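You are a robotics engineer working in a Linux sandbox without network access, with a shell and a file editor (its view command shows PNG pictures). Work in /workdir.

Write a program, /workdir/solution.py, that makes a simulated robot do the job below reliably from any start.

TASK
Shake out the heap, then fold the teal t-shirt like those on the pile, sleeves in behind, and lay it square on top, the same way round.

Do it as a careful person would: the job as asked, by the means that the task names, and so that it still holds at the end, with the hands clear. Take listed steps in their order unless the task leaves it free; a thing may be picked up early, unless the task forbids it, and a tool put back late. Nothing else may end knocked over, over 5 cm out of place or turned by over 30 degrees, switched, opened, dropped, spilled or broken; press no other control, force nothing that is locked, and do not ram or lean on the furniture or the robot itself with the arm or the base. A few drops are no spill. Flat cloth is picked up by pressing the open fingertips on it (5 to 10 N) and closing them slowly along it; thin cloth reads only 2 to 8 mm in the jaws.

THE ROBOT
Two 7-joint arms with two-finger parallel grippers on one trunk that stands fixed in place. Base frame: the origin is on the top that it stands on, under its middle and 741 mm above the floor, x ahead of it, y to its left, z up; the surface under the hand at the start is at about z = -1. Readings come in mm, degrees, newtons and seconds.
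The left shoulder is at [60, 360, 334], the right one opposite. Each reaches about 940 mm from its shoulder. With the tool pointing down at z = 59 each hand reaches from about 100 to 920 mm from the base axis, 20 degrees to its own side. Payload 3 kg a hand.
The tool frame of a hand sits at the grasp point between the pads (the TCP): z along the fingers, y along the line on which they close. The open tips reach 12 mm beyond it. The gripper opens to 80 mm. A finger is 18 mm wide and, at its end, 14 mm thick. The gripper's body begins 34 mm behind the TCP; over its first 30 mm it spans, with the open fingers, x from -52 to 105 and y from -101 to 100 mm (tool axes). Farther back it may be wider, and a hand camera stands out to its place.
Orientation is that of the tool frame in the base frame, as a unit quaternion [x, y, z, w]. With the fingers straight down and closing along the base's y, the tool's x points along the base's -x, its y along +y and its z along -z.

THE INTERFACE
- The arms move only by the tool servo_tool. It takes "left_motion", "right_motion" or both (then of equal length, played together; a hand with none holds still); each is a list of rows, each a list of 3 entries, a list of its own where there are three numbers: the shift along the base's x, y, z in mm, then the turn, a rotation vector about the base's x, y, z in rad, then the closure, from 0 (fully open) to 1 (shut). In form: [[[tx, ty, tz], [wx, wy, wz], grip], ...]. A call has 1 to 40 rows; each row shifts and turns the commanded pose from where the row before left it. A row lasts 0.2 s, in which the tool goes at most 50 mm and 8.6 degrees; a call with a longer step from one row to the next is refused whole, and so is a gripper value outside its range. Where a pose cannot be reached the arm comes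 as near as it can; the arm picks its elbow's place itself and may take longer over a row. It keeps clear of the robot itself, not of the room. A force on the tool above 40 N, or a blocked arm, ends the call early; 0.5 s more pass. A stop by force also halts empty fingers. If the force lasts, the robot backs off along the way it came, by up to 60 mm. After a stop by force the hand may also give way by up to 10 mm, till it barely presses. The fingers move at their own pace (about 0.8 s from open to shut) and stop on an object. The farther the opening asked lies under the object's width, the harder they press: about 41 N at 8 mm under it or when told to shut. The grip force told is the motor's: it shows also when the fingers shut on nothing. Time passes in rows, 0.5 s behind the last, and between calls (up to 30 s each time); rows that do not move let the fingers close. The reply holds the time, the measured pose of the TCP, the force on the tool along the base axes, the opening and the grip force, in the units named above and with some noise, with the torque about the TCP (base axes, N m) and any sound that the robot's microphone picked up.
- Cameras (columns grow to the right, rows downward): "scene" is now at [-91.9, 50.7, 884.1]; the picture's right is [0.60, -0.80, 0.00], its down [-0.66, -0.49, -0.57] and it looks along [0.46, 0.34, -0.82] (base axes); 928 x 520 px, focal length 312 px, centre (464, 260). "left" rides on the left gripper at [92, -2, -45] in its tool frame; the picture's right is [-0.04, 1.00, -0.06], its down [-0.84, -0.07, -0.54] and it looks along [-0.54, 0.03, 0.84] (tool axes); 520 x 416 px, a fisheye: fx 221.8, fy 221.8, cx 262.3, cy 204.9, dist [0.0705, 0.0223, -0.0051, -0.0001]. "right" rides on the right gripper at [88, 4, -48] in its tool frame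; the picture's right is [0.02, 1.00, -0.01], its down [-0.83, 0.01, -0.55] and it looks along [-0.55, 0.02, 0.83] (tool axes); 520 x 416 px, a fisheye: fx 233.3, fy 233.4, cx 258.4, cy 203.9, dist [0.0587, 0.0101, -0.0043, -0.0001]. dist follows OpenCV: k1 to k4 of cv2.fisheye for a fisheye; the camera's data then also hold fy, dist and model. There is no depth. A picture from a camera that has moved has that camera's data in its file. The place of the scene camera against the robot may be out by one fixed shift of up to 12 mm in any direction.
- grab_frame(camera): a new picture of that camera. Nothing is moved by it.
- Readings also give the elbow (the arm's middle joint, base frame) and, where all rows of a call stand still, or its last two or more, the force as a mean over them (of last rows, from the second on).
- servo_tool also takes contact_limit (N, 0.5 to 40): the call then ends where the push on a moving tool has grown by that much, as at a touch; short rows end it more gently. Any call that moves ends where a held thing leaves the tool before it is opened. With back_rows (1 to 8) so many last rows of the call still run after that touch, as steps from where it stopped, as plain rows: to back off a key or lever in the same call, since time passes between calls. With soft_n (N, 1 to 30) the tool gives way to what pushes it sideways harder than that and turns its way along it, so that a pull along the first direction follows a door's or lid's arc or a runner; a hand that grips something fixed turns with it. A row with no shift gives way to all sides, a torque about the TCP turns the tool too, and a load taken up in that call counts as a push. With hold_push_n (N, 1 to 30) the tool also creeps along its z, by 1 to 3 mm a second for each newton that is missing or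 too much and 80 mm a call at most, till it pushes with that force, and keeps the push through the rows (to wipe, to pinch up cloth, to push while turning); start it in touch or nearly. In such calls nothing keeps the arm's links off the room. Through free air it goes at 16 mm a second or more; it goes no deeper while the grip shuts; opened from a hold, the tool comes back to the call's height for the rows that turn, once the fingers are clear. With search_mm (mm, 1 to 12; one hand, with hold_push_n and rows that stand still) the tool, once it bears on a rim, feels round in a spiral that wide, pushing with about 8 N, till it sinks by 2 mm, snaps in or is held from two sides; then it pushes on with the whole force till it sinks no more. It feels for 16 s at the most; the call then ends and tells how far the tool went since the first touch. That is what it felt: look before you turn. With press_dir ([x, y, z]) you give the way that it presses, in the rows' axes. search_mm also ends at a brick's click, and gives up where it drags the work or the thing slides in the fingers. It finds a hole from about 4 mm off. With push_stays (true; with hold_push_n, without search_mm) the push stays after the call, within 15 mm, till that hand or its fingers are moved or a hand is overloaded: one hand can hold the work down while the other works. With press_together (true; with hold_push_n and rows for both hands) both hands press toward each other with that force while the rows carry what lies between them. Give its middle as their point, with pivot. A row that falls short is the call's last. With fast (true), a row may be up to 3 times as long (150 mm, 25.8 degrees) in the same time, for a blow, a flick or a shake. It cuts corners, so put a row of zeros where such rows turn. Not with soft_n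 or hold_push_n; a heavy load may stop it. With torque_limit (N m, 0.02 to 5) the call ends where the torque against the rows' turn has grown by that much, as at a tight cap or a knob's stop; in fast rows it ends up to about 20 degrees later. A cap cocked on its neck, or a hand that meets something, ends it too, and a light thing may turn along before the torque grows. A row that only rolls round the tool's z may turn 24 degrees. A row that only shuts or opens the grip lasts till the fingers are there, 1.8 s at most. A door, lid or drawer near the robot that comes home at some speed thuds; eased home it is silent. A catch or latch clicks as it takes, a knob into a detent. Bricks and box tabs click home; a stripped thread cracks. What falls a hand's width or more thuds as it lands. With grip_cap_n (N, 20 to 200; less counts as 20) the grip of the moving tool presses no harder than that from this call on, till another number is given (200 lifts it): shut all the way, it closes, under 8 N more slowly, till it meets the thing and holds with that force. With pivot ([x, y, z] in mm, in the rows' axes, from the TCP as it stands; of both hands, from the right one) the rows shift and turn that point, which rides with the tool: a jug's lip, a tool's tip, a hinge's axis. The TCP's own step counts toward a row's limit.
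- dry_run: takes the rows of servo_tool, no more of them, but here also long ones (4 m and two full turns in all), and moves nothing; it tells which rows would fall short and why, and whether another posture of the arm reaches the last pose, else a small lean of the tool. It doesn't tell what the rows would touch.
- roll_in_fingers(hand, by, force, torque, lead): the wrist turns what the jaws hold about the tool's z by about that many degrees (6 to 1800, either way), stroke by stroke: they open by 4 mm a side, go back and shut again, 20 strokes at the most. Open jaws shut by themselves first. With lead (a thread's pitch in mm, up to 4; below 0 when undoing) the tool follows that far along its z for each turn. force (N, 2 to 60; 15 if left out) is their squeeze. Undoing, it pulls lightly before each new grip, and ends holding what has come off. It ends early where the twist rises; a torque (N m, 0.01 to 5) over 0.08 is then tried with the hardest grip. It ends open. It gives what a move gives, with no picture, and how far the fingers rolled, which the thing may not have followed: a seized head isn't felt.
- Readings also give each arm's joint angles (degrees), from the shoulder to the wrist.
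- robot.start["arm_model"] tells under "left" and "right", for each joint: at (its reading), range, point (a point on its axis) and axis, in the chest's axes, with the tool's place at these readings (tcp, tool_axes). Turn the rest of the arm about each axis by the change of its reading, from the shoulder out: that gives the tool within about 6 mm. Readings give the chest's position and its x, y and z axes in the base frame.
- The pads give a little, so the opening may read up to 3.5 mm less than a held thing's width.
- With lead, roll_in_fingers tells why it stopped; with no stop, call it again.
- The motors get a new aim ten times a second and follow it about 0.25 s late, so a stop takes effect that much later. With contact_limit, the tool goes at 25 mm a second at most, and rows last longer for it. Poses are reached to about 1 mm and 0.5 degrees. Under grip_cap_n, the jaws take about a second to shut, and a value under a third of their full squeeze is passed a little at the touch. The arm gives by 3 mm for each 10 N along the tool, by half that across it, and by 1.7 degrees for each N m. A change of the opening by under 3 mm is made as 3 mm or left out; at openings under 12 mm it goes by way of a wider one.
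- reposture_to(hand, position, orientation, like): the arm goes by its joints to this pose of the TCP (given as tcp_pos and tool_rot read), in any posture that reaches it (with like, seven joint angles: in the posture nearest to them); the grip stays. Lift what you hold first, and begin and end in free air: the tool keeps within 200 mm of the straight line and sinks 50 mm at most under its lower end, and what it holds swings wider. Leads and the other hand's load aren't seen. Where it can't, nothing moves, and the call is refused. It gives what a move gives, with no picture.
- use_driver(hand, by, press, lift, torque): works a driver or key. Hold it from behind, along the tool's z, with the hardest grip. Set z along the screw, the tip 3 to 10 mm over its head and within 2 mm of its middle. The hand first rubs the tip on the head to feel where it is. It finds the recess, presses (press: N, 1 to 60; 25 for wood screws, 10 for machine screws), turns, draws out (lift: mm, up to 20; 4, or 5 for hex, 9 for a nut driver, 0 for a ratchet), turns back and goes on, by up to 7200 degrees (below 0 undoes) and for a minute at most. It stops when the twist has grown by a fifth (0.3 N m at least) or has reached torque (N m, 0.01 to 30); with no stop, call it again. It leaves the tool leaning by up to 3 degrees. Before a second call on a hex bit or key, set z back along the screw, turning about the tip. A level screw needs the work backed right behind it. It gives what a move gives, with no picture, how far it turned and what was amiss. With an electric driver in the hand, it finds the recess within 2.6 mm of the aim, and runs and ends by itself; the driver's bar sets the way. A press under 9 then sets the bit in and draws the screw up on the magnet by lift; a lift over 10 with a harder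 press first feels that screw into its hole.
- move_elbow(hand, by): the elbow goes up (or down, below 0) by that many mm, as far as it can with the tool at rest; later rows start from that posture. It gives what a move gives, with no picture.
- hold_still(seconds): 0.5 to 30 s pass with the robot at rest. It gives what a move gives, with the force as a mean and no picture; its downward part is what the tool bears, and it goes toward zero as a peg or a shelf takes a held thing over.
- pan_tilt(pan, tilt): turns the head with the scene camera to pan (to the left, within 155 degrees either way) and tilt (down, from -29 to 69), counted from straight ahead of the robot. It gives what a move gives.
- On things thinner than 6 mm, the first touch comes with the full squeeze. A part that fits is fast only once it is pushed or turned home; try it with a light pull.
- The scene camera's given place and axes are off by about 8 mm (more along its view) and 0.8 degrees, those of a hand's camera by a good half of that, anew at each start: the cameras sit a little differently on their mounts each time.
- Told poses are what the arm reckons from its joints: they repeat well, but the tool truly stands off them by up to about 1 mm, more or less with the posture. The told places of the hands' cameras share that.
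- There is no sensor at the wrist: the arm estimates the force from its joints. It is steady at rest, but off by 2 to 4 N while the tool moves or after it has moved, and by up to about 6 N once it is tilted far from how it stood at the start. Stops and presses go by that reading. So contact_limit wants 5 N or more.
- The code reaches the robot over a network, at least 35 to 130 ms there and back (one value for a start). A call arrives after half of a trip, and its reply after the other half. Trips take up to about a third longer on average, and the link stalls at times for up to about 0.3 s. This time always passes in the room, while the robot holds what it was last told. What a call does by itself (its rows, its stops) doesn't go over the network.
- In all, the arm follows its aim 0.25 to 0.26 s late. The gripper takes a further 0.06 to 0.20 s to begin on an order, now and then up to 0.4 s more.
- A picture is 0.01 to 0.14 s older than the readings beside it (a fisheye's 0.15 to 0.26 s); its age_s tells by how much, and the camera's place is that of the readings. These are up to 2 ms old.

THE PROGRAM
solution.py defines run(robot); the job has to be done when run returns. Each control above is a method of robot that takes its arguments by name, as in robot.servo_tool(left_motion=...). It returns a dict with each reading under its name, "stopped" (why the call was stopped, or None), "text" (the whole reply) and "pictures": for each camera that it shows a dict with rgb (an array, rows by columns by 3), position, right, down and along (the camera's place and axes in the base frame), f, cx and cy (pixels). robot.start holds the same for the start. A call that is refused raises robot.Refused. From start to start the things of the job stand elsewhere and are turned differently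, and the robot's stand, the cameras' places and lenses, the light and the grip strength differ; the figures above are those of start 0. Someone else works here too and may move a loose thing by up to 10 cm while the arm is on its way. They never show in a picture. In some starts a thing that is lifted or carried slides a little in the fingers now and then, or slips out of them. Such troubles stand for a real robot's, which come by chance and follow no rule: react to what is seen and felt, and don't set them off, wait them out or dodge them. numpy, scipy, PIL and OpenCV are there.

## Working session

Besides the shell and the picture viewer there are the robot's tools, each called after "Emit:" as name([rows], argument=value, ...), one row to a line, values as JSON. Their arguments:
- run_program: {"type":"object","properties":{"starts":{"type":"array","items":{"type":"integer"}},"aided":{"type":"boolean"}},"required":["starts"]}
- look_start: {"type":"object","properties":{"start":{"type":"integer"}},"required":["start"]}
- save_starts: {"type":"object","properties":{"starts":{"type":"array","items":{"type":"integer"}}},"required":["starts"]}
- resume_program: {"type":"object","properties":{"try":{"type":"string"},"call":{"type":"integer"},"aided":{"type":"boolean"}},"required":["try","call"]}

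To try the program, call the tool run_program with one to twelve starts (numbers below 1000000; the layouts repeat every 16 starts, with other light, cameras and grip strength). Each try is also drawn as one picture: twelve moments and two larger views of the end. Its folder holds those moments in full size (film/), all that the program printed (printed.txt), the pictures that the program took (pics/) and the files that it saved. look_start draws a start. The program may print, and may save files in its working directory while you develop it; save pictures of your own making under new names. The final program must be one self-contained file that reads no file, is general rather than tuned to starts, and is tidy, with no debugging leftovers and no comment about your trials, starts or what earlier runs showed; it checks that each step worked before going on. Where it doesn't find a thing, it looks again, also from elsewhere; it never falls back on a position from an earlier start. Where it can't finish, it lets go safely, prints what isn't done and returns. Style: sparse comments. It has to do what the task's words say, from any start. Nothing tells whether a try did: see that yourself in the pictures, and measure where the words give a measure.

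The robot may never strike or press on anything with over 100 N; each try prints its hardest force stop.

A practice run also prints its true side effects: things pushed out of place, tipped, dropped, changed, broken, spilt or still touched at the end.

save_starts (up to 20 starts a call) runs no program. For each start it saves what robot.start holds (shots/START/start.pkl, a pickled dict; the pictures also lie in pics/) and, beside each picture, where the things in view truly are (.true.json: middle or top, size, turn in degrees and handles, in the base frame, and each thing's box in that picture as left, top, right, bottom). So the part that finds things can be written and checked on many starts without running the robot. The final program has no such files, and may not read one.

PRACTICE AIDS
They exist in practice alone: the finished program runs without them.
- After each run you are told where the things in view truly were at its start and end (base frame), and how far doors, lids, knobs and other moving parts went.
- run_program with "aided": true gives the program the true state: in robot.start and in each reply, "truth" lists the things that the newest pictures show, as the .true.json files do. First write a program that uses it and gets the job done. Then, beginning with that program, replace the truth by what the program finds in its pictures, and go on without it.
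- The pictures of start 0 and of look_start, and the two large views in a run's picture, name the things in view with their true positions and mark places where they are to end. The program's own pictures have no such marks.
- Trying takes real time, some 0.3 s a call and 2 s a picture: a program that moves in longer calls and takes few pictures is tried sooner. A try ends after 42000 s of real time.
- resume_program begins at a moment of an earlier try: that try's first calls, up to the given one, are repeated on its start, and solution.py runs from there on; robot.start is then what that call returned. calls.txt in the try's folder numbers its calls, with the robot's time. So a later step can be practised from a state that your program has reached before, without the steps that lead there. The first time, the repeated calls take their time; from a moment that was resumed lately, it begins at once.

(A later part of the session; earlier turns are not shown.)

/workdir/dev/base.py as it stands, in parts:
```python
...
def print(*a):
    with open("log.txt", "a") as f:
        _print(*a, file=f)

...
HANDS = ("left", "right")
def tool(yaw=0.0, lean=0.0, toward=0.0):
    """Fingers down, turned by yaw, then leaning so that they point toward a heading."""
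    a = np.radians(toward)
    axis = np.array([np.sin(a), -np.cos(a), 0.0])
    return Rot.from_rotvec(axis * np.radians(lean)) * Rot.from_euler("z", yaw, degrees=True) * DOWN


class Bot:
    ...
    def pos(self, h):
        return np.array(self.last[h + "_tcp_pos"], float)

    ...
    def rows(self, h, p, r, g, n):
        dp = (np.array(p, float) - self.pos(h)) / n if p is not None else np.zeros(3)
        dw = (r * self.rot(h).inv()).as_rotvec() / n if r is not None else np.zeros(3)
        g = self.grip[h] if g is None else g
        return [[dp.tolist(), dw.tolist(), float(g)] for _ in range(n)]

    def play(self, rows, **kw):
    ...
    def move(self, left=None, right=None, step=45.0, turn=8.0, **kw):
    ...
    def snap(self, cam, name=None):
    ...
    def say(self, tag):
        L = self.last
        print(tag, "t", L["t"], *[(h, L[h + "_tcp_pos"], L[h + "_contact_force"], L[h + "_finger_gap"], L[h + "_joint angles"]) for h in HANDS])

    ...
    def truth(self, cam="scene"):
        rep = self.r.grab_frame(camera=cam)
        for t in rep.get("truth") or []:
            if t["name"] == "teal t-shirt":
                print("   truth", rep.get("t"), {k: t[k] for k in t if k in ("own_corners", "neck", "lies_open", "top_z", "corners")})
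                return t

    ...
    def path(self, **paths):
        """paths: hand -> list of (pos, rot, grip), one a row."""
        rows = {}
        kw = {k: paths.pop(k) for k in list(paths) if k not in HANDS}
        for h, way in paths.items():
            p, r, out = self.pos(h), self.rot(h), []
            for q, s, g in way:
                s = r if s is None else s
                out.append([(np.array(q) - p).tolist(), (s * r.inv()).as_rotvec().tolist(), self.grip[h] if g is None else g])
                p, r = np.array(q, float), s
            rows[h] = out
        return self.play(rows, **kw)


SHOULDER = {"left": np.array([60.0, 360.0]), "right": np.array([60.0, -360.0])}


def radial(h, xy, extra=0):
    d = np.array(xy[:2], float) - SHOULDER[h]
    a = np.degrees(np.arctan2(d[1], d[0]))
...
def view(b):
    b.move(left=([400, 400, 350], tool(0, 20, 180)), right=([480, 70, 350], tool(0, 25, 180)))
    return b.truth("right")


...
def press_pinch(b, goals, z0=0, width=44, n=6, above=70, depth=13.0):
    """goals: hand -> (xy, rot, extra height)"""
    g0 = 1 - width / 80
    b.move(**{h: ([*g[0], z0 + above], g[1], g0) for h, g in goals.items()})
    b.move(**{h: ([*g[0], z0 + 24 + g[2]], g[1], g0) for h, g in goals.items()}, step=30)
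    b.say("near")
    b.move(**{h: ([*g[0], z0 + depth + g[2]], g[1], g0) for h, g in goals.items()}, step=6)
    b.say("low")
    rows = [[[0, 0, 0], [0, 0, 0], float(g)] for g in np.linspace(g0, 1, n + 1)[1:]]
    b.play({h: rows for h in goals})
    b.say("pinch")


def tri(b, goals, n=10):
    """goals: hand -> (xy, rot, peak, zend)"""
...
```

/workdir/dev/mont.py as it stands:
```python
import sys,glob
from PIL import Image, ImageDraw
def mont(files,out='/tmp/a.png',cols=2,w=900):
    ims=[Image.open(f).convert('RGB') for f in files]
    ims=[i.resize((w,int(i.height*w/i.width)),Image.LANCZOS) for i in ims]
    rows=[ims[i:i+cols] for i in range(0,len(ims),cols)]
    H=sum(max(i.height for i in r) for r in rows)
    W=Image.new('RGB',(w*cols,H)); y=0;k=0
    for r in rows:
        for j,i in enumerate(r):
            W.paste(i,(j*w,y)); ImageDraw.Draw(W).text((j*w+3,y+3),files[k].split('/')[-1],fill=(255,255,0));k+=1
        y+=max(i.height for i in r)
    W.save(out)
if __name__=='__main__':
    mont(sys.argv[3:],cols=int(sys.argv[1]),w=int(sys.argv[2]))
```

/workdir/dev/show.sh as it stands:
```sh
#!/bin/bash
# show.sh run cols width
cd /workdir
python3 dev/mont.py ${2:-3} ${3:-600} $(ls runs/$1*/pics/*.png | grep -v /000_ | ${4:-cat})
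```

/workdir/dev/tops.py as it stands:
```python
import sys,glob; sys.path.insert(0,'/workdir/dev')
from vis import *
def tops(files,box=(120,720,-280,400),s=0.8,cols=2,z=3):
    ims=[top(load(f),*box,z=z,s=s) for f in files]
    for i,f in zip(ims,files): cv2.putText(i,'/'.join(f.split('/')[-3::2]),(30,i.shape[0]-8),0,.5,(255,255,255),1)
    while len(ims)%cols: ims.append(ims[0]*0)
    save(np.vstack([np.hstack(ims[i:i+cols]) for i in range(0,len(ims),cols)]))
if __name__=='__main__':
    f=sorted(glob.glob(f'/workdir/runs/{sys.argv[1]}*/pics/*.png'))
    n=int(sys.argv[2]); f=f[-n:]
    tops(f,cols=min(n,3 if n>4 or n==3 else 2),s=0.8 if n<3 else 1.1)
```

```bash
cd /workdir; python3 dev/tops.py 019 4; cat runs/019_start0/log.txt | cut -c1-400
```

```text
near t 137.3 ('left', [276.8, 263.7, 149.3], [2.0, 0.4, -0.5], 43.0, [12.7, -20.2, 14.0, 168.3, 3.5, 55.6, -7.6]) ('right', [512.2, 174.9, 131.8], [0.1, 0.6, 0.4], 45.5, [10.9, 64.3, 61.7, 79.0, -59.9, 78.8, -14.9])
  stopped: stopped in row 4 (left hand): the arm was blocked (arm near the other arm); the commanded pose is now the measured one
low t 139.2 ('left', [271.1, 260.0, 137.4], [0.5, -1.8, -1.9], 43.0, [13.2, -18.2, 14.6, 169.2, 4.1, 52.8, -6.8]) ('right', [512.3, 177.6, 120.0], [0.2, 0.0, -0.4], 45.5, [7.4, 78.6, 77.6, 76.1, -77.6, 90.3, -11.7])
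pinch t 142.2 ('left', [271.1, 260.0, 137.1], [0.5, -1.8, -2.0], 0.0, [13.2, -18.1, 14.7, 169.2, 4.0, 52.7, -6.8]) ('right', [512.3, 177.6, 119.6], [0.2, -0.2, -0.3], 0.0, [7.4, 78.7, 77.6, 76.1, -77.6, 90.3, -11.7])
tri t 146.2 ('left', [238.2, 12.6, 24.6], [-0.2, -1.1, -0.2], 0.0, [51.3, 19.6, 10.8, 151.3, 21.0, 15.5, 41.3]) ('right', [521.2, 71.5, 22.0], [-0.5, 0.4, -0.9], 0.0, [-25.1, 82.8, 65.5, 108.8, -84.0, 40.0, -15.1])
   truth None {'corners': [[216.0, -192.0, 3.0], [556.0, -101.0, 3.0], [537.0, 216.0, 4.0], [208.0, 267.0, 6.0]], 'top_z': 20.0, 'own_corners': [[537.0, 216.0, 4.0], [556.0, -101.0, 3.0], [220.0, -183.0, 9.0], [208.0, 256.0, 7.0]], 'lies_open': 0.91, 'neck': [150.0, 30.0, 1.0]}
   truth None {'corners': [[216.0, -192.0, 3.0], [556.0, -101.0, 3.0], [537.0, 216.0, 4.0], [208.0, 267.0, 6.0]], 'top_z': 20.0, 'own_corners': [[537.0, 216.0, 4.0], [556.0, -101.0, 3.0], [220.0, -183.0, 9.0], [208.0, 256.0, 7.0]], 'lies_open': 0.91, 'neck': [150.0, 30.0, 1.0]}
near t 162.1 ('left', [548.5, -85.4, 23.4], [1.2, -1.0, -0.7], 43.6, [52.0, 46.3, -10.3, 98.9, 13.1, 35.8, 37.4]) ('right', [240.3, -164.7, 25.6], [0.9, -1.3, 2.1], 43.7, [-25.1, 24.2, 53.2, 164.0, -50.4, 25.7, 48.4])
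low t 163.1 ('left', [547.5, -86.4, 14.1], [0.9, 0.2, 2.3], 43.7, [52.1, 47.5, -10.1, 98.3, 13.1, 35.3, 37.6]) ('right', [239.3, -165.2, 15.1], [-2.2, -0.2, 8.5], 43.7, [-20.2, 25.8, 47.6, 163.1, -55.1, 24.4, 52.3])
  stopped: stopped in row 3 (right hand): the force on the tool passed its limit at 46 N (the readings are from after the stop); the commanded pose is now the measured one
pinch t 165.4 ('left', [547.3, -86.1, 13.9], [1.2, 0.1, 0.8], 20.9, [52.5, 47.6, -10.5, 98.2, 12.7, 35.6, 38.1]) ('right', [239.4, -164.9, 14.9], [1.6, -6.1, 18.3], 21.8, [-20.3, 25.8, 47.4, 163.1, -55.1, 24.0, 52.1])
tri t 168.0 ('left', [543.0, 21.9, 21.2], [-0.4, -2.6, 1.8], 3.2, [46.3, 37.9, -10.4, 116.1, 13.7, 27.0, 29.0]) ('right', [226.4, 68.3, 27.6], [2.2, 0.0, 1.3], 4.0, [17.4, 35.0, 41.6, 138.2, -36.3, 24.9, 89.0])
   truth None {'corners': [[165.0, -41.0, 2.0], [554.0, -15.0, 12.0], [544.0, 209.0, 7.0], [208.0, 267.0, 6.0]], 'top_z': 34.0, 'own_corners': [[544.0, 209.0, 7.0], [549.0, 22.0, 15.0], [207.0, 62.0, 25.0], [208.0, 256.0, 7.0]], 'lies_open': 0.66, 'neck': [149.0, 31.0, 1.0]}
   truth None {'corners': [[170.0, -46.0, 9.0], [557.0, -13.0, 12.0], [544.0, 209.0, 7.0], [208.0, 267.0, 6.0]], 'top_z': 26.0, 'own_corners': [[544.0, 209.0, 7.0], [546.0, 49.0, 18.0], [209.0, 99.0, 17.0], [208.0, 256.0, 7.0]], 'lies_open': 0.66, 'neck': [149.0, 31.0, 1.0]}
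99.35700178146362
```

View /tmp/a.png

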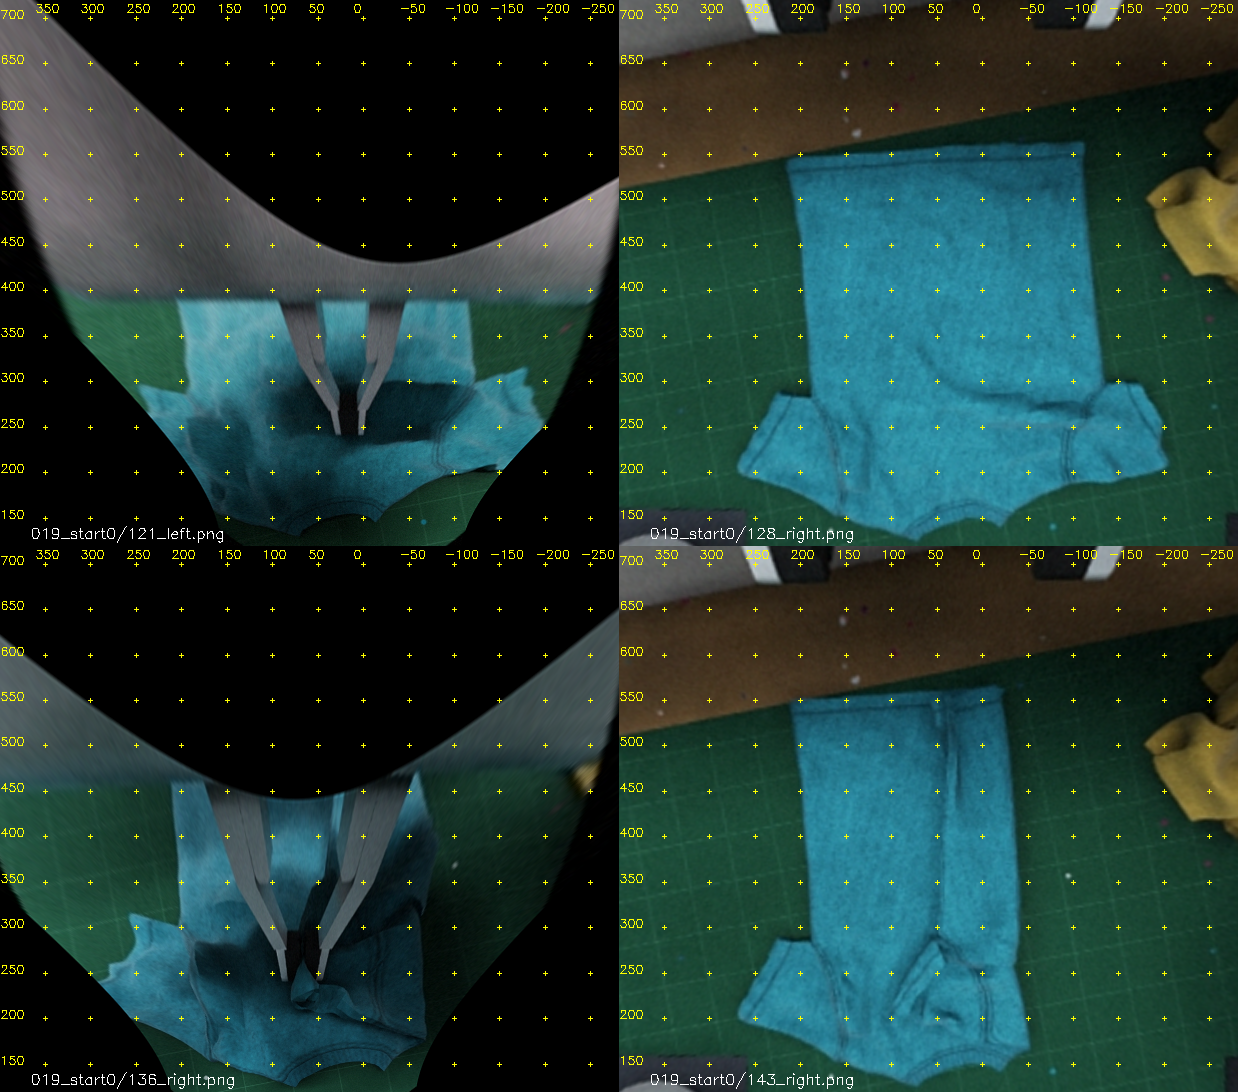

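```bash
cd /workdir; tail -2 runs/019_start0/calls.txt; cat > dev/e15.py <<'EOF'

def run(robot):
    import time
    t0 = time.time()
    b = Bot(robot)
    b.last = robot.reposture_to(hand="right", position=[540, 60, 200], orientation=tool(3).as_quat().tolist(), like=[40, 30, 0, 100, 0, 50, 40])
    b.last = robot.reposture_to(hand="left", position=[280, 270, 200], orientation=tool(-30, 22, 150).as_quat().tolist(), like=[20, -10, 0, 160, 0, 50, 0])
    b.say("posed")
    b.move(left=([226, 226, 70], tool(-33, 22, 147)))
    press_pinch(b, {"left": ([226, 226], tool(-33, 22, 147), 3), "right": ([532, 191], tool(3), 1)})
    tri(b, {"left": ([238, 12], tool(0, 5, 180), 85, 30), "right": ([538, 84], tool(3), 40, 22)})
    b.move(left=(None, None, .45), right=(None, None, .45))
    b.move(left=(b.pos("left") + [0, -50, 0],), right=(b.pos("right") + [0, -40, 5],), step=20)
    b.move(**{h: (b.pos(h) + [0, 0, 90],) for h in HANDS})
    b.move(left=([330, 250, 250], tool(0, 20, 180)), right=([520, 0, 250], tool(0)))
    view(b)
    print(time.time() - t0)
EOF
cat dev/base.py dev/e15.py > solution.py
```

```text
108 175.7 s servo_tool
109 175.8 s grab_frame
```

Emit:
resume_program(try="019_start0", call=109, aided=true)

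```text
start 0: the program ran to its end; ended at 205 s after 14 calls; force stops 1, the hardest at 46 N; side effects: none; picture: runs/020_start0/film.png
truly, at the start (base frame, mm): teal t-shirt middle [365.0, 460.0, 31.0], its own corners (two of the hem, then the upper outer ends) [[289.0, 437.0, 0.0], [357.0, 462.0, 0.0], [436.0, 376.0, 0.0], [294.0, 522.0, 0.0]], the middle of its top edge [451.0, 458.0, 4.0], 21% lying open; centre cap middle [239.0, 645.0, 18.0], turned 101.0 degrees; clock movement middle [296.0, 733.0, 31.0], turned -79.0 degrees; hour hand middle [192.0, 622.0, 16.0], turned -169.0 degrees; hour marker middle [158.0, 558.0, 15.0], turned 101.0 degrees; dial nut middle [227.0, 704.0, 16.0], turned 101.0 degrees; quarter marker middle [150.0, 598.0, 15.0], turned 101.0 degrees; clock parts board middle [214.0, 671.0, 8.0], turned -79.0 degrees; yellow towel middle [488.0, -278.0, 23.0], its own corners [[384.0, -259.0, 21.0], [464.0, -347.0, 0.0], [582.0, -244.0, 0.0], [415.0, -225.0, 0.0]], 19% lying open; hour marker middle [143.0, 637.0, 15.0], turned 101.0 degrees; hour marker middle [117.0, 550.0, 15.0], turned 101.0 degrees
truly, at the end (base frame, mm): teal t-shirt middle [333.0, 40.0, 8.0], its own corners (two of the hem, then the upper outer ends) [[551.0, 64.0, 10.0], [551.0, 20.0, 19.0], [208.0, 78.0, 19.0], [211.0, -24.0, 26.0]], the middle of its top edge [149.0, 32.0, 1.0], 41% lying open; hour marker middle [158.0, 558.0, 15.0], turned 101.0 degrees; centre cap middle [239.0, 645.0, 18.0], turned 101.0 degrees
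```

```bash
cd /workdir; python3 dev/tops.py 020 1; cat runs/020_start0/log.txt | cut -c1-400; tail -1 runs/020_start0/calls.txt
```

```text
posed t 180.3 ('left', [280.1, 269.7, 199.7], [2.3, -2.6, -0.8], 43.9, [26.1, -30.8, -2.5, 167.5, -3.9, 65.0, -3.7]) ('right', [540.3, 60.0, 199.9], [-0.9, -0.1, 0.5], 43.9, [43.1, 23.7, -2.1, 106.3, 1.4, 50.0, 37.1])
near t 184.5 ('left', [226.2, 225.6, 27.7], [1.4, -1.7, -0.5], 43.9, [-14.5, 12.0, 42.9, 171.0, -23.9, 24.3, 20.2]) ('right', [531.8, 190.4, 24.7], [1.1, -0.5, -1.1], 43.9, [49.7, 55.6, -0.4, 79.4, 0.2, 45.0, 46.4])
low t 185.6 ('left', [226.1, 225.5, 16.4], [1.3, -1.3, 1.1], 43.9, [-9.9, 15.6, 36.1, 169.7, -30.7, 22.8, 24.8]) ('right', [531.8, 191.7, 14.8], [0.0, -1.0, 1.0], 43.9, [49.5, 56.8, -0.2, 78.8, 0.5, 44.2, 46.1])
pinch t 193.4 ('left', [226.3, 225.6, 16.5], [0.1, -1.0, 0.1], 3.2, [-9.8, 15.5, 35.9, 169.8, -30.8, 22.6, 24.9]) ('right', [531.8, 191.2, 14.5], [-0.3, -0.8, 2.2], 3.1, [49.7, 56.8, -0.3, 78.8, 0.3, 44.4, 46.3])
tri t 196.4 ('left', [237.8, 11.8, 29.6], [0.1, -1.8, -0.8], 3.2, [-58.5, -30.6, 131.8, 147.7, 68.4, 29.5, 11.9]) ('right', [538.0, 84.5, 22.7], [-0.2, 2.9, 0.9], 3.1, [43.4, 44.5, -0.5, 101.4, 0.8, 33.9, 39.5])
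   truth None {'corners': [[170.0, -48.0, 9.0], [564.0, -5.0, 11.0], [548.0, 136.0, 3.0], [127.0, 78.0, 2.0]], 'top_z': 43.0, 'own_corners': [[551.0, 64.0, 10.0], [551.0, 20.0, 19.0], [208.0, 78.0, 19.0], [211.0, -24.0, 26.0]], 'lies_open': 0.41, 'neck': [149.0, 32.0, 1.0]}
158.65794610977173
123 205.1 s grab_frame
```

View /tmp/a.png

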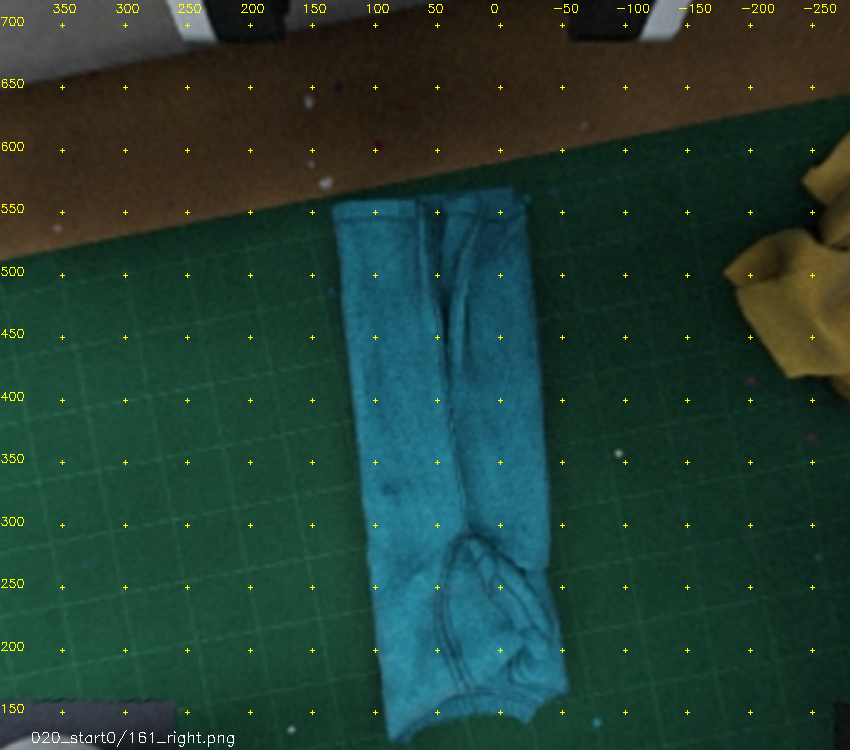

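```bash
cd /workdir; cat > dev/e16.py <<'EOF'

def side(b, p=(380, -230, 190)):
    b.move(right=(list(p), tool(90, 12, 90)))


def run(robot):
    import time
    t0 = time.time()
    b = Bot(robot)
    b.move(right=([420, -230, 260], tool(60)))
    side(b)
    b.last = robot.reposture_to(hand="left", position=[300, 100, 200], orientation=tool(4, 15, 184).as_quat().tolist(), like=[45, 0, 0, 150, 0, 50, 45])
    b.snap("right")
    press_pinch(b, {"left": ([183, 26], tool(4, 25, 184), 5)}, n=3)
    tri(b, {"left": ([365, 41], tool(4, 0, 184), 30, 185)}, n=6)
    b.snap("right")
    tri(b, {"left": ([535, 55], tool(4, 25, 4), 30, 34)}, n=6)
    b.snap("right")
    b.move(left=(None, None, .45))
    b.move(left=(b.pos("left") + [20, 0, 90],))
    b.snap("right")
    b.move(left=([450, 300, 250], tool(0)))
    view(b)
    print(time.time() - t0)
EOF
cat dev/base.py dev/e16.py > solution.py
```

```text
(no output)
```

Emit:
resume_program(try="020_start0", call=123, aided=true)

```text
start 0: the program crashed; ended at 224 s after 9 calls; force stops 0; side effects: class tee is still touched; picture: runs/021_start0/film.png
truly, at the start (base frame, mm): teal t-shirt middle [365.0, 460.0, 31.0], its own corners (two of the hem, then the upper outer ends) [[289.0, 437.0, 0.0], [357.0, 462.0, 0.0], [436.0, 376.0, 0.0], [294.0, 522.0, 0.0]], the middle of its top edge [451.0, 458.0, 4.0], 21% lying open; centre cap middle [239.0, 645.0, 18.0], turned 101.0 degrees; clock movement middle [296.0, 733.0, 31.0], turned -79.0 degrees; hour hand middle [192.0, 622.0, 16.0], turned -169.0 degrees; hour marker middle [158.0, 558.0, 15.0], turned 101.0 degrees; dial nut middle [227.0, 704.0, 16.0], turned 101.0 degrees; quarter marker middle [150.0, 598.0, 15.0], turned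 101.0 degrees; clock parts board middle [214.0, 671.0, 8.0], turned -79.0 degrees; yellow towel middle [488.0, -278.0, 23.0], its own corners [[384.0, -259.0, 21.0], [464.0, -347.0, 0.0], [582.0, -244.0, 0.0], [415.0, -225.0, 0.0]], 19% lying open; hour marker middle [143.0, 637.0, 15.0], turned 101.0 degrees; hour marker middle [117.0, 550.0, 15.0], turned 101.0 degrees
truly, at the end (base frame, mm): teal t-shirt middle [333.0, 39.0, 8.0], its own corners (two of the hem, then the upper outer ends) [[551.0, 64.0, 10.0], [551.0, 20.0, 19.0], [204.0, 64.0, 14.0], [206.0, -12.0, 26.0]], the middle of its top edge [157.0, 15.0, 5.0], 39% lying open; yellow towel middle [488.0, -278.0, 23.0], its own corners [[384.0, -259.0, 21.0], [464.0, -347.0, 0.0], [582.0, -244.0, 0.0], [415.0, -225.0, 0.0]], 19% lying open
Traceback (most recent call last):
  File "solution.py", line 192, in run
    tri(b, {"left": ([365, 41], tool(4, 0, 184), 30, 185)}, n=6)
    ~~~^^^^^^^^^^^^^^^^^^^^^^^^^^^^^^^^^^^^^^^^^^^^^^^^^^^^^^^^^
  File "solution.py", line 176, in tri
    b.path(**ways)
    ~~~~~~^^^^^^^^
  File "solution.py", line 112, in path
    return self.play(rows, **kw)
           ~~~~~~~~~^^^^^^^^^^^^
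  File "solution.py", line 45, in play
    self.last = self.r.servo_tool(**{h + "_motion": v[i:i + 40] for h, v in rows.items()}, **kw)
                ~~~~~~~~~~~~~~~~~^^^^^^^^^^^^^^^^^^^^^^^^^^^^^^^^^^^^^^^^^^^^^^^^^^^^^^^^^^^^^^^
Refused: row 1 steps farther than a row can; nothing moved
```

```bash
cd /workdir; dev/show.sh 021 3 520 "tail -5"; cat runs/021_start0/log.txt | cut -c1-300; tail -1 runs/021_start0/calls.txt
```

```text
   truth 1 {'name': 'teal t-shirt', 'centre': [333.0, 40.0, 8.0], 'corners': [[170.0, -48.0, 9.0], [564.0, -5.0, 11.0], [548.0, 136.0, 3.0], [127.0, 78.0, 2.0]], 'top_z': 43.0, 'own_corners': [[551.0, 64.0, 10.0], [551.0, 20.0, 19.0], [208.0, 78.0, 19.0], [211.0, -24.0, 26.0]], 'lies_open': 0.41, 'n
near t 215.8 ('left', [182.8, 25.5, 29.3], [0.8, -2.1, -0.5], 43.7, [52.4, 17.5, 12.6, 152.0, 45.7, 28.0, 25.0]) ('right', [379.6, -229.8, 190.0], [0.1, 0.7, 0.1], 44.3, [41.0, -24.4, -25.3, 167.7, 2.3, 30.6, -74.1])
low t 216.9 ('left', [183.0, 26.4, 18.7], [1.3, -1.4, 1.7], 43.7, [52.1, 19.7, 12.9, 151.3, 46.7, 26.5, 23.8]) ('right', [379.5, -229.8, 190.0], [0.5, 0.7, 0.0], 44.3, [41.0, -24.4, -25.3, 167.7, 2.3, 30.6, -74.1])
pinch t 223.6 ('left', [183.0, 26.5, 18.2], [1.9, -0.7, 2.2], 4.9, [52.3, 19.8, 12.8, 151.2, 46.0, 26.6, 23.9]) ('right', [379.5, -229.8, 190.0], [0.3, 0.9, -0.2], 44.3, [41.0, -24.4, -25.3, 167.7, 2.3, 30.6, -74.1])
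131 223.6 s servo_tool
```

View /tmp/a.png

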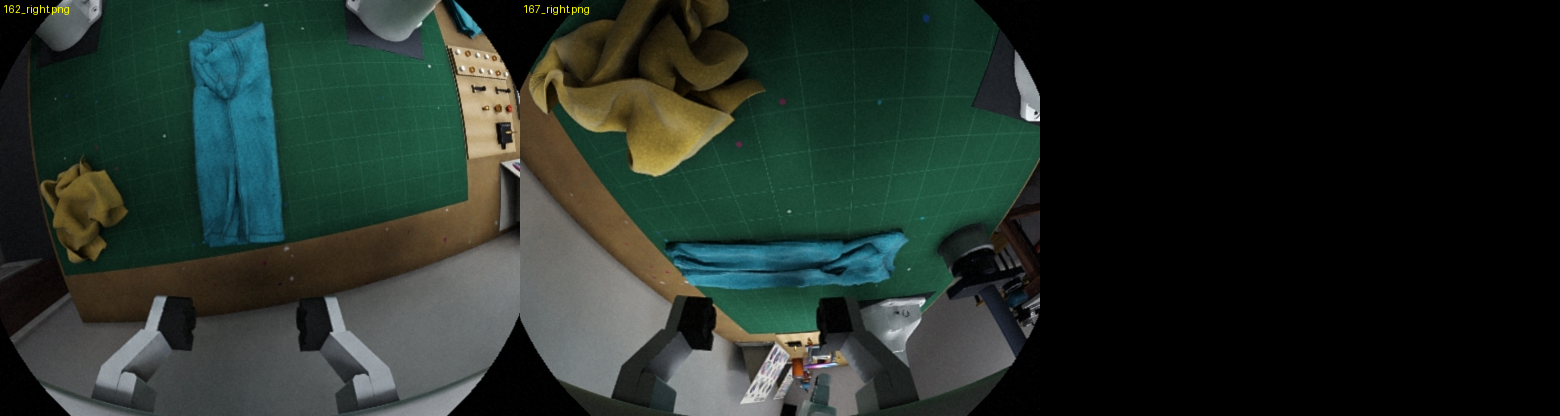

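```bash
cd /workdir; python3 - <<'EOF'
s=open('dev/base.py').read()
s=s.replace("""            rows[h] = out
        return self.play(rows, **kw)
""","""            rows[h] = out
        lim = 3 if kw.get("fast") else 1
        fine = {h: [] for h in rows}
        for group in zip(*rows.values()):
            k = max(1, *[int(np.ceil(max(np.linalg.norm(r[0]) / 49, np.linalg.norm(r[1]) / .148) / lim)) for r in group])
            for h, r in zip(rows, group):
                fine[h] += [[(np.array(r[0]) / k).tolist(), (np.array(r[1]) / k).tolist(), r[2]]] * k
        return self.play(fine, **kw)
""")
open('dev/base.py','w').write(s)
EOF
cat > dev/e16.py <<'EOF'

def run(robot):
    import time
    t0 = time.time()
    b = Bot(robot)
    b.move(right=([380, -190, 170], tool(90, 38, 90)))
    b.snap("right")
    tri(b, {"left": ([365, 41], tool(4, 0, 184), 15, 175)}, n=8)
    b.snap("right")
    tri(b, {"left": ([525, 55], tool(4, 25, 4), 15, 34)}, n=8)
    b.snap("right")
    b.move(left=(None, None, .45))
    b.move(left=(b.pos("left") + [20, 0, 90],))
    b.snap("right")
    b.move(left=([450, 300, 250], tool(0)), right=([400, -150, 260], tool(60)))
    view(b)
    print(time.time() - t0)
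EOF
cat dev/base.py dev/e16.py > solution.py
```

```text
(no output)
```

Emit:
resume_program(try="021_start0", call=131, aided=true)

```text
start 0: the program ran to its end; ended at 238 s after 12 calls; force stops 0; side effects: none; picture: runs/022_start0/film.png
truly, at the start (base frame, mm): teal t-shirt middle [365.0, 460.0, 31.0], its own corners (two of the hem, then the upper outer ends) [[289.0, 437.0, 0.0], [357.0, 462.0, 0.0], [436.0, 376.0, 0.0], [294.0, 522.0, 0.0]], the middle of its top edge [451.0, 458.0, 4.0], 21% lying open; centre cap middle [239.0, 645.0, 18.0], turned 101.0 degrees; clock movement middle [296.0, 733.0, 31.0], turned -79.0 degrees; hour hand middle [192.0, 622.0, 16.0], turned -169.0 degrees; hour marker middle [158.0, 558.0, 15.0], turned 101.0 degrees; dial nut middle [227.0, 704.0, 16.0], turned 101.0 degrees; quarter marker middle [150.0, 598.0, 15.0], turned 101.0 degrees; clock parts board middle [214.0, 671.0, 8.0], turned -79.0 degrees; yellow towel middle [488.0, -278.0, 23.0], its own corners [[384.0, -259.0, 21.0], [464.0, -347.0, 0.0], [582.0, -244.0, 0.0], [415.0, -225.0, 0.0]], 19% lying open; hour marker middle [143.0, 637.0, 15.0], turned 101.0 degrees; hour marker middle [117.0, 550.0, 15.0], turned 101.0 degrees
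truly, at the end (base frame, mm): teal t-shirt middle [491.0, 54.0, 16.0], its own corners (two of the hem, then the upper outer ends) [[555.0, 59.0, 9.0], [554.0, 23.0, 9.0], [539.0, 106.0, 38.0], [555.0, -22.0, 13.0]], the middle of its top edge [509.0, 50.0, 34.0], 19% lying open; hour marker middle [158.0, 558.0, 15.0], turned 101.0 degrees; centre cap middle [239.0, 645.0, 18.0], turned 101.0 degrees
```

```bash
cd /workdir; sed -i 's/^    ims=\[i.resize/    import os\n    if os.environ.get("FLIP"): ims=[i.rotate(180) if "scene" not in f else i for i,f in zip(ims,files)]\n    ims=[i.resize/' dev/mont.py; FLIP=1 dev/show.sh 022 3 520 "tail -5"; cat runs/022_start0/log.txt | grep -v "truth [0-9]" | cut -c1-300; tail -1 runs/022_start0/calls.txt
```

```text
tri t 227.3 ('left', [364.4, 40.9, 174.6], [0.1, -1.4, -1.2], 4.9, [47.8, -2.4, -1.4, 148.2, 0.0, 34.3, 50.4]) ('right', [380.1, -189.8, 170.5], [-0.7, -0.4, -1.4], 44.3, [75.9, -28.4, -61.6, 167.9, 37.0, 19.5, -109.2])
tri t 229.7 ('left', [525.2, 54.8, 35.7], [-1.7, -1.8, 0.3], 4.7, [64.3, 36.8, -32.9, 131.6, -39.4, -3.4, 83.6]) ('right', [380.1, -189.9, 170.4], [-0.4, -0.5, -1.4], 44.3, [75.9, -28.4, -61.6, 167.9, 37.0, 19.5, -109.2])
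   truth None {'corners': [[398.0, -24.0, 18.0], [555.0, -22.0, 13.0], [551.0, 137.0, 1.0], [406.0, 123.0, 6.0]], 'top_z': 64.0, 'own_corners': [[555.0, 59.0, 9.0], [554.0, 23.0, 9.0], [539.0, 106.0, 38.0], [555.0, -22.0, 13.0]], 'lies_open': 0.19, 'neck': [509.0, 50.0, 34.0]}
108.6943941116333
143 238.3 s grab_frame
```

View /tmp/a.png

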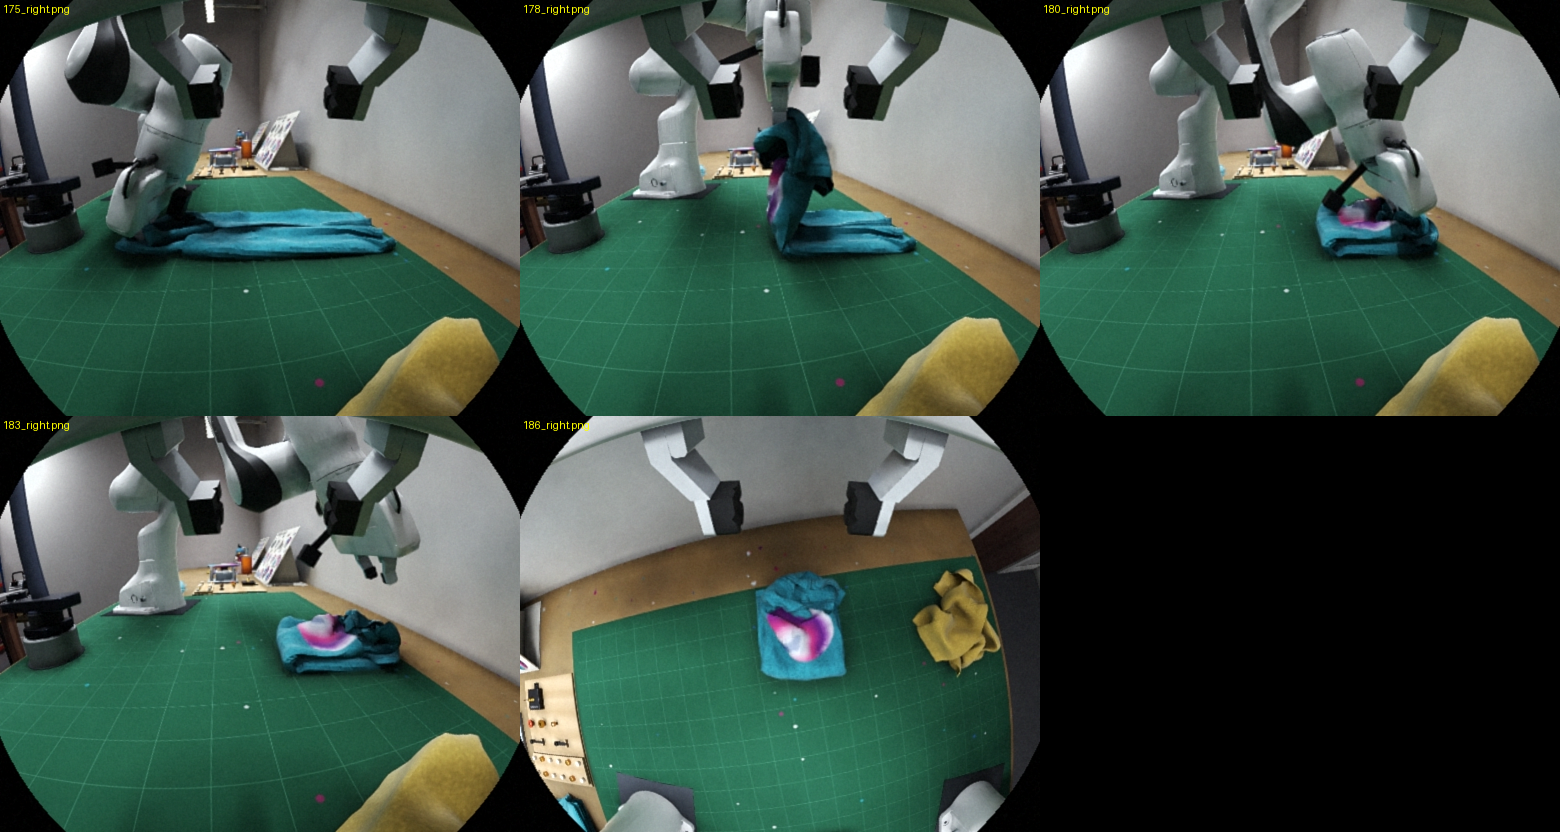

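```bash
cd /workdir; python3 - <<'EOF'
s=open('dev/base.py').read()
s=s.replace("""    rows = [[[0, 0, 0], [0, 0, 0], float(g)] for g in np.linspace(g0, 1, n + 1)[1:]]
    b.play({h: rows for h in goals})""","""    rows = [[[0, 0, .1 * (-1) ** i], [0, 0, 0], float(g)] for i, g in enumerate([*np.linspace(g0, 1, n + 1)[1:], 1, 1])]
    b.play({h: rows for h in goals})""")
open('dev/base.py','w').write(s)
EOF
cat > dev/e17.py <<'EOF'

def P(u, v):
    a = np.radians(3.3)
    return (np.array([552, 53]) + u * np.array([-np.sin(a), np.cos(a)]) - v * np.array([np.cos(a), np.sin(a)])).tolist()


def run(robot):
    import time
    t0 = time.time()
    b = Bot(robot)
    b.last = robot.reposture_to(hand="right", position=[290, -200, 200], orientation=tool(30, 15, 210).as_quat().tolist(), like=[30, -10, 0, 160, 0, 50, 0])
    b.last = robot.reposture_to(hand="left", position=[540, 0, 200], orientation=tool(3).as_quat().tolist(), like=[40, 30, 0, 100, 0, 50, 40])
    press_pinch(b, {"right": (P(-206, 322), tool(30, 15, 210), 2.5), "left": (P(-141, 18), tool(3), .5)})
    tri(b, {"right": (P(16, 322), tool(-10, 5, 170), 85, 26), "left": (P(-51, 18), tool(3), 30, 21)})
    b.move(left=(None, None, .6), right=(None, None, .6))
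    b.move(left=(b.pos("left") + [0, 30, 8],), right=(b.pos("right") + [0, 30, 8],), step=20)
    b.move(**{h: (b.pos(h) + [0, 0, 90],) for h in HANDS})
    b.move(left=([450, 300, 250], tool(0)), right=([330, -50, 250], tool(0, 20, 180)))
    view(b)
    b.last = robot.reposture_to(hand="right", position=[540, 60, 200], orientation=tool(3).as_quat().tolist(), like=[40, 30, 0, 100, 0, 50, 40])
    b.last = robot.reposture_to(hand="left", position=[280, 270, 200], orientation=tool(-30, 22, 150).as_quat().tolist(), like=[20, -10, 0, 160, 0, 50, 0])
    b.move(left=([226, 230, 70], tool(-33, 22, 147)))
    press_pinch(b, {"left": (P(200, 316), tool(-33, 22, 147), 3), "right": (P(140, 18), tool(3), 1)})
    tri(b, {"left": (P(-10, 316), tool(15, 5, 195), 85, 32), "right": (P(52, 18), tool(3), 30, 21)})
    b.move(left=(None, None, .6), right=(None, None, .6))
    b.move(left=(b.pos("left") + [0, -30, 12],), right=(b.pos("right") + [0, -30, 8],), step=20)
    b.move(**{h: (b.pos(h) + [0, 0, 90],) for h in HANDS})
    b.move(left=([330, 250, 250], tool(0, 20, 180)), right=([520, 0, 250], tool(0)))
    view(b)
    print(time.time() - t0)
EOF
cat dev/base.py dev/e17.py > solution.py
```

```text
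(no output)
```

Emit:
resume_program(try="018_start0", call=83, aided=true)

```text
start 0: the program ran to its end; ended at 180 s after 27 calls; force stops 0; side effects: none; picture: runs/023_start0/film.png
truly, at the start (base frame, mm): teal t-shirt middle [365.0, 460.0, 31.0], its own corners (two of the hem, then the upper outer ends) [[289.0, 437.0, 0.0], [357.0, 462.0, 0.0], [436.0, 376.0, 0.0], [294.0, 522.0, 0.0]], the middle of its top edge [451.0, 458.0, 4.0], 21% lying open; centre cap middle [239.0, 645.0, 18.0], turned 101.0 degrees; clock movement middle [296.0, 733.0, 31.0], turned -79.0 degrees; hour hand middle [192.0, 622.0, 16.0], turned -169.0 degrees; hour marker middle [158.0, 558.0, 15.0], turned 101.0 degrees; dial nut middle [227.0, 704.0, 16.0], turned 101.0 degrees; quarter marker middle [150.0, 598.0, 15.0], turned 101.0 degrees; clock parts board middle [214.0, 671.0, 8.0], turned -79.0 degrees; yellow towel middle [488.0, -278.0, 23.0], its own corners [[384.0, -259.0, 21.0], [464.0, -347.0, 0.0], [582.0, -244.0, 0.0], [415.0, -225.0, 0.0]], 19% lying open; hour marker middle [143.0, 637.0, 15.0], turned 101.0 degrees; hour marker middle [117.0, 550.0, 15.0], turned 101.0 degrees
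truly, at the end (base frame, mm): teal t-shirt middle [334.0, 42.0, 7.0], its own corners (two of the hem, then the upper outer ends) [[551.0, 98.0, 13.0], [543.0, 31.0, 12.0], [219.0, 75.0, 13.0], [228.0, -3.0, 16.0]], the middle of its top edge [149.0, 31.0, 1.0], 49% lying open; hour marker middle [158.0, 558.0, 15.0], turned 101.0 degrees; centre cap middle [239.0, 645.0, 18.0], turned 101.0 degrees
```

```bash
cd /workdir; python3 dev/tops.py 023 2; cat runs/023_start0/log.txt | grep -v "^near\|^low" | cut -c1-300; tail -1 runs/023_start0/calls.txt
```

```text
pinch t 142.8 ('left', [542.7, -88.1, 14.2], [1.1, -1.7, 2.5], 2.7, [42.1, 46.5, 0.9, 99.3, -1.3, 34.1, 46.8]) ('right', [243.1, -170.9, 15.9], [-1.6, 0.5, 1.5], 3.8, [38.8, 13.2, 6.8, 167.6, 10.0, 13.7, 5.5])
tri t 145.4 ('left', [535.8, -0.4, 20.4], [1.2, -1.5, 1.0], 2.7, [36.4, 38.1, 0.6, 114.8, -0.9, 26.8, 40.8]) ('right', [229.9, 49.9, 25.5], [0.4, -2.2, 1.3], 3.8, [58.6, 23.2, 8.0, 145.0, 7.7, 13.2, 68.4])
   truth None {'corners': [[173.0, -59.0, 8.0], [559.0, -35.0, 4.0], [548.0, 201.0, 10.0], [211.0, 268.0, 10.0]], 'top_z': 29.0, 'own_corners': [[548.0, 201.0, 10.0], [542.0, 19.0, 12.0], [219.0, 77.0, 16.0], [209.0, 257.0, 5.0]], 'lies_open': 0.71, 'neck': [149.0, 31.0, 1.0]}
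pinch t 167.4 ('left', [225.1, 234.3, 16.3], [-0.1, -0.2, 0.8], 3.8, [-84.9, -18.0, 137.0, 169.2, 46.4, 26.5, -28.8]) ('right', [526.6, 191.9, 14.5], [-0.3, 1.0, 0.0], 2.2, [50.5, 56.5, -0.9, 79.3, 0.8, 44.6, 46.8])
tri t 171.3 ('left', [237.1, 25.7, 32.1], [1.3, 0.6, 0.4], 3.8, [-64.4, -25.6, 137.1, 150.6, 66.4, 24.2, 26.2]) ('right', [530.6, 104.4, 20.3], [0.5, 0.3, 3.4], 2.2, [45.5, 46.0, -0.9, 99.1, 1.0, 34.7, 40.8])
   truth None {'corners': [[173.0, -59.0, 9.0], [560.0, -30.0, 1.0], [551.0, 156.0, 5.0], [140.0, 101.0, 4.0]], 'top_z': 46.0, 'own_corners': [[551.0, 98.0, 13.0], [543.0, 31.0, 12.0], [219.0, 75.0, 13.0], [228.0, -3.0, 16.0]], 'lies_open': 0.49, 'neck': [149.0, 31.0, 1.0]}
181.56710767745972
110 180.0 s grab_frame
```

View /tmp/a.png

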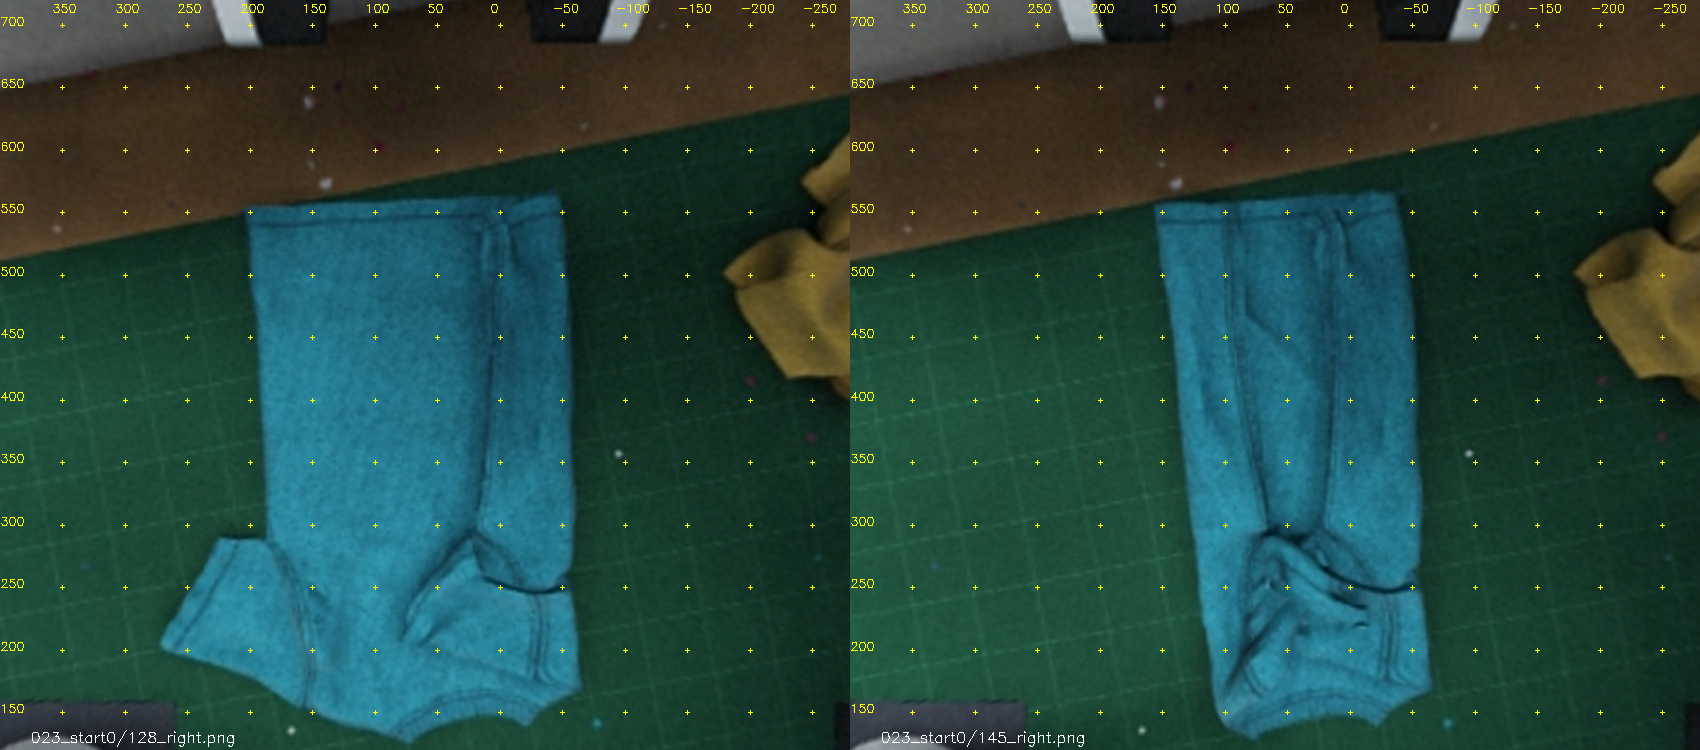

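```bash
cd /workdir; cat > dev/e18.py <<'EOF'

def P(u, v):
    a = np.radians(3.3)
    return (np.array([555, 58]) + u * np.array([-np.sin(a), np.cos(a)]) - v * np.array([np.cos(a), np.sin(a)])).tolist()


def run(robot):
    import time
    t0 = time.time()
    b = Bot(robot)
    RL, RR = tool(-87, 20, 273), tool(93, 20, 93)
    b.last = robot.reposture_to(hand="right", position=[540, -90, 160], orientation=RR.as_quat().tolist(), like=[25, 30, 0, 120, 0, 40, -60])
    b.last = robot.reposture_to(hand="left", position=[520, 200, 160], orientation=RL.as_quat().tolist(), like=[15, 30, 0, 120, 0, 40, -70])
    b.say("posed")
    U = None
    for u in (62, 68, 74, 80, 90, 100):
        rows = {h + "_motion": b.rows(h, [*P(s * u, 20), 70], R, .45, 4) for h, s, R in (("left", 1, RL), ("right", -1, RR))}
        rep = robot.dry_run(**rows)
        print(u, {k: v for k, v in rep.items() if k != "pictures"})
    U = 68
    press_pinch(b, {"left": (P(U, 20), RL, 4), "right": (P(-U, 20), RR, 4)})
    if min(b.last["left_finger_gap"], b.last["right_finger_gap"]) < 1:
        return
    def go(*pts):
        b.path(left=[([*P(U, v), z], None, None) for v, z in pts], right=[([*P(-U, v), z], None, None) for v, z in pts])
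        b.say("go")
    go((30, 60), (45, 100), (60, 140), (80, 175))
    t = b.truth("scene")
    b.truth("left")
    vn = 555 - t["neck"][0]
    go((120, 175), (160, 175), (200, 175), (240, 175), (vn - 170, 170), (vn - 130, 155), (vn - 95, 130), (vn - 65, 100), (vn - 40, 70), (vn - 25, 36))
    b.truth("left")
    b.move(left=(None, None, .55), right=(None, None, .55))
    go((vn - 10, 40), (vn + 10, 48), (vn + 10, 130))
    b.move(left=([400, 330, 250], tool(-40)), right=([400, -100, 250], tool(40)))
    view(b)
    print(time.time() - t0)
EOF
cat dev/base.py dev/e18.py > solution.py
```

```text
(no output)
```

Emit:
resume_program(try="023_start0", call=110, aided=true)

```text
start 0: the program ran to its end; ended at 217 s after 22 calls; force stops 0; side effects: none; picture: runs/024_start0/film.png
truly, at the start (base frame, mm): teal t-shirt middle [365.0, 460.0, 31.0], its own corners (two of the hem, then the upper outer ends) [[289.0, 437.0, 0.0], [357.0, 462.0, 0.0], [436.0, 376.0, 0.0], [294.0, 522.0, 0.0]], the middle of its top edge [451.0, 458.0, 4.0], 21% lying open; centre cap middle [239.0, 645.0, 18.0], turned 101.0 degrees; clock movement middle [296.0, 733.0, 31.0], turned -79.0 degrees; hour hand middle [192.0, 622.0, 16.0], turned -169.0 degrees; hour marker middle [158.0, 558.0, 15.0], turned 101.0 degrees; dial nut middle [227.0, 704.0, 16.0], turned 101.0 degrees; quarter marker middle [150.0, 598.0, 15.0], turned 101.0 degrees; clock parts board middle [214.0, 671.0, 8.0], turned -79.0 degrees; yellow towel middle [488.0, -278.0, 23.0], its own corners [[384.0, -259.0, 21.0], [464.0, -347.0, 0.0], [582.0, -244.0, 0.0], [415.0, -225.0, 0.0]], 19% lying open; hour marker middle [143.0, 637.0, 15.0], turned 101.0 degrees; hour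 marker middle [117.0, 550.0, 15.0], turned 101.0 degrees
truly, at the end (base frame, mm): teal t-shirt middle [269.0, 39.0, 14.0], its own corners (two of the hem, then the upper outer ends) [[259.0, 75.0, 52.0], [180.0, 11.0, 4.0], [232.0, 77.0, 11.0], [245.0, -6.0, 8.0]], the middle of its top edge [158.0, 32.0, 1.0], 26% lying open; yellow towel middle [488.0, -278.0, 23.0], its own corners [[384.0, -259.0, 21.0], [464.0, -347.0, 0.0], [582.0, -244.0, 0.0], [415.0, -225.0, 0.0]], 19% lying open
```

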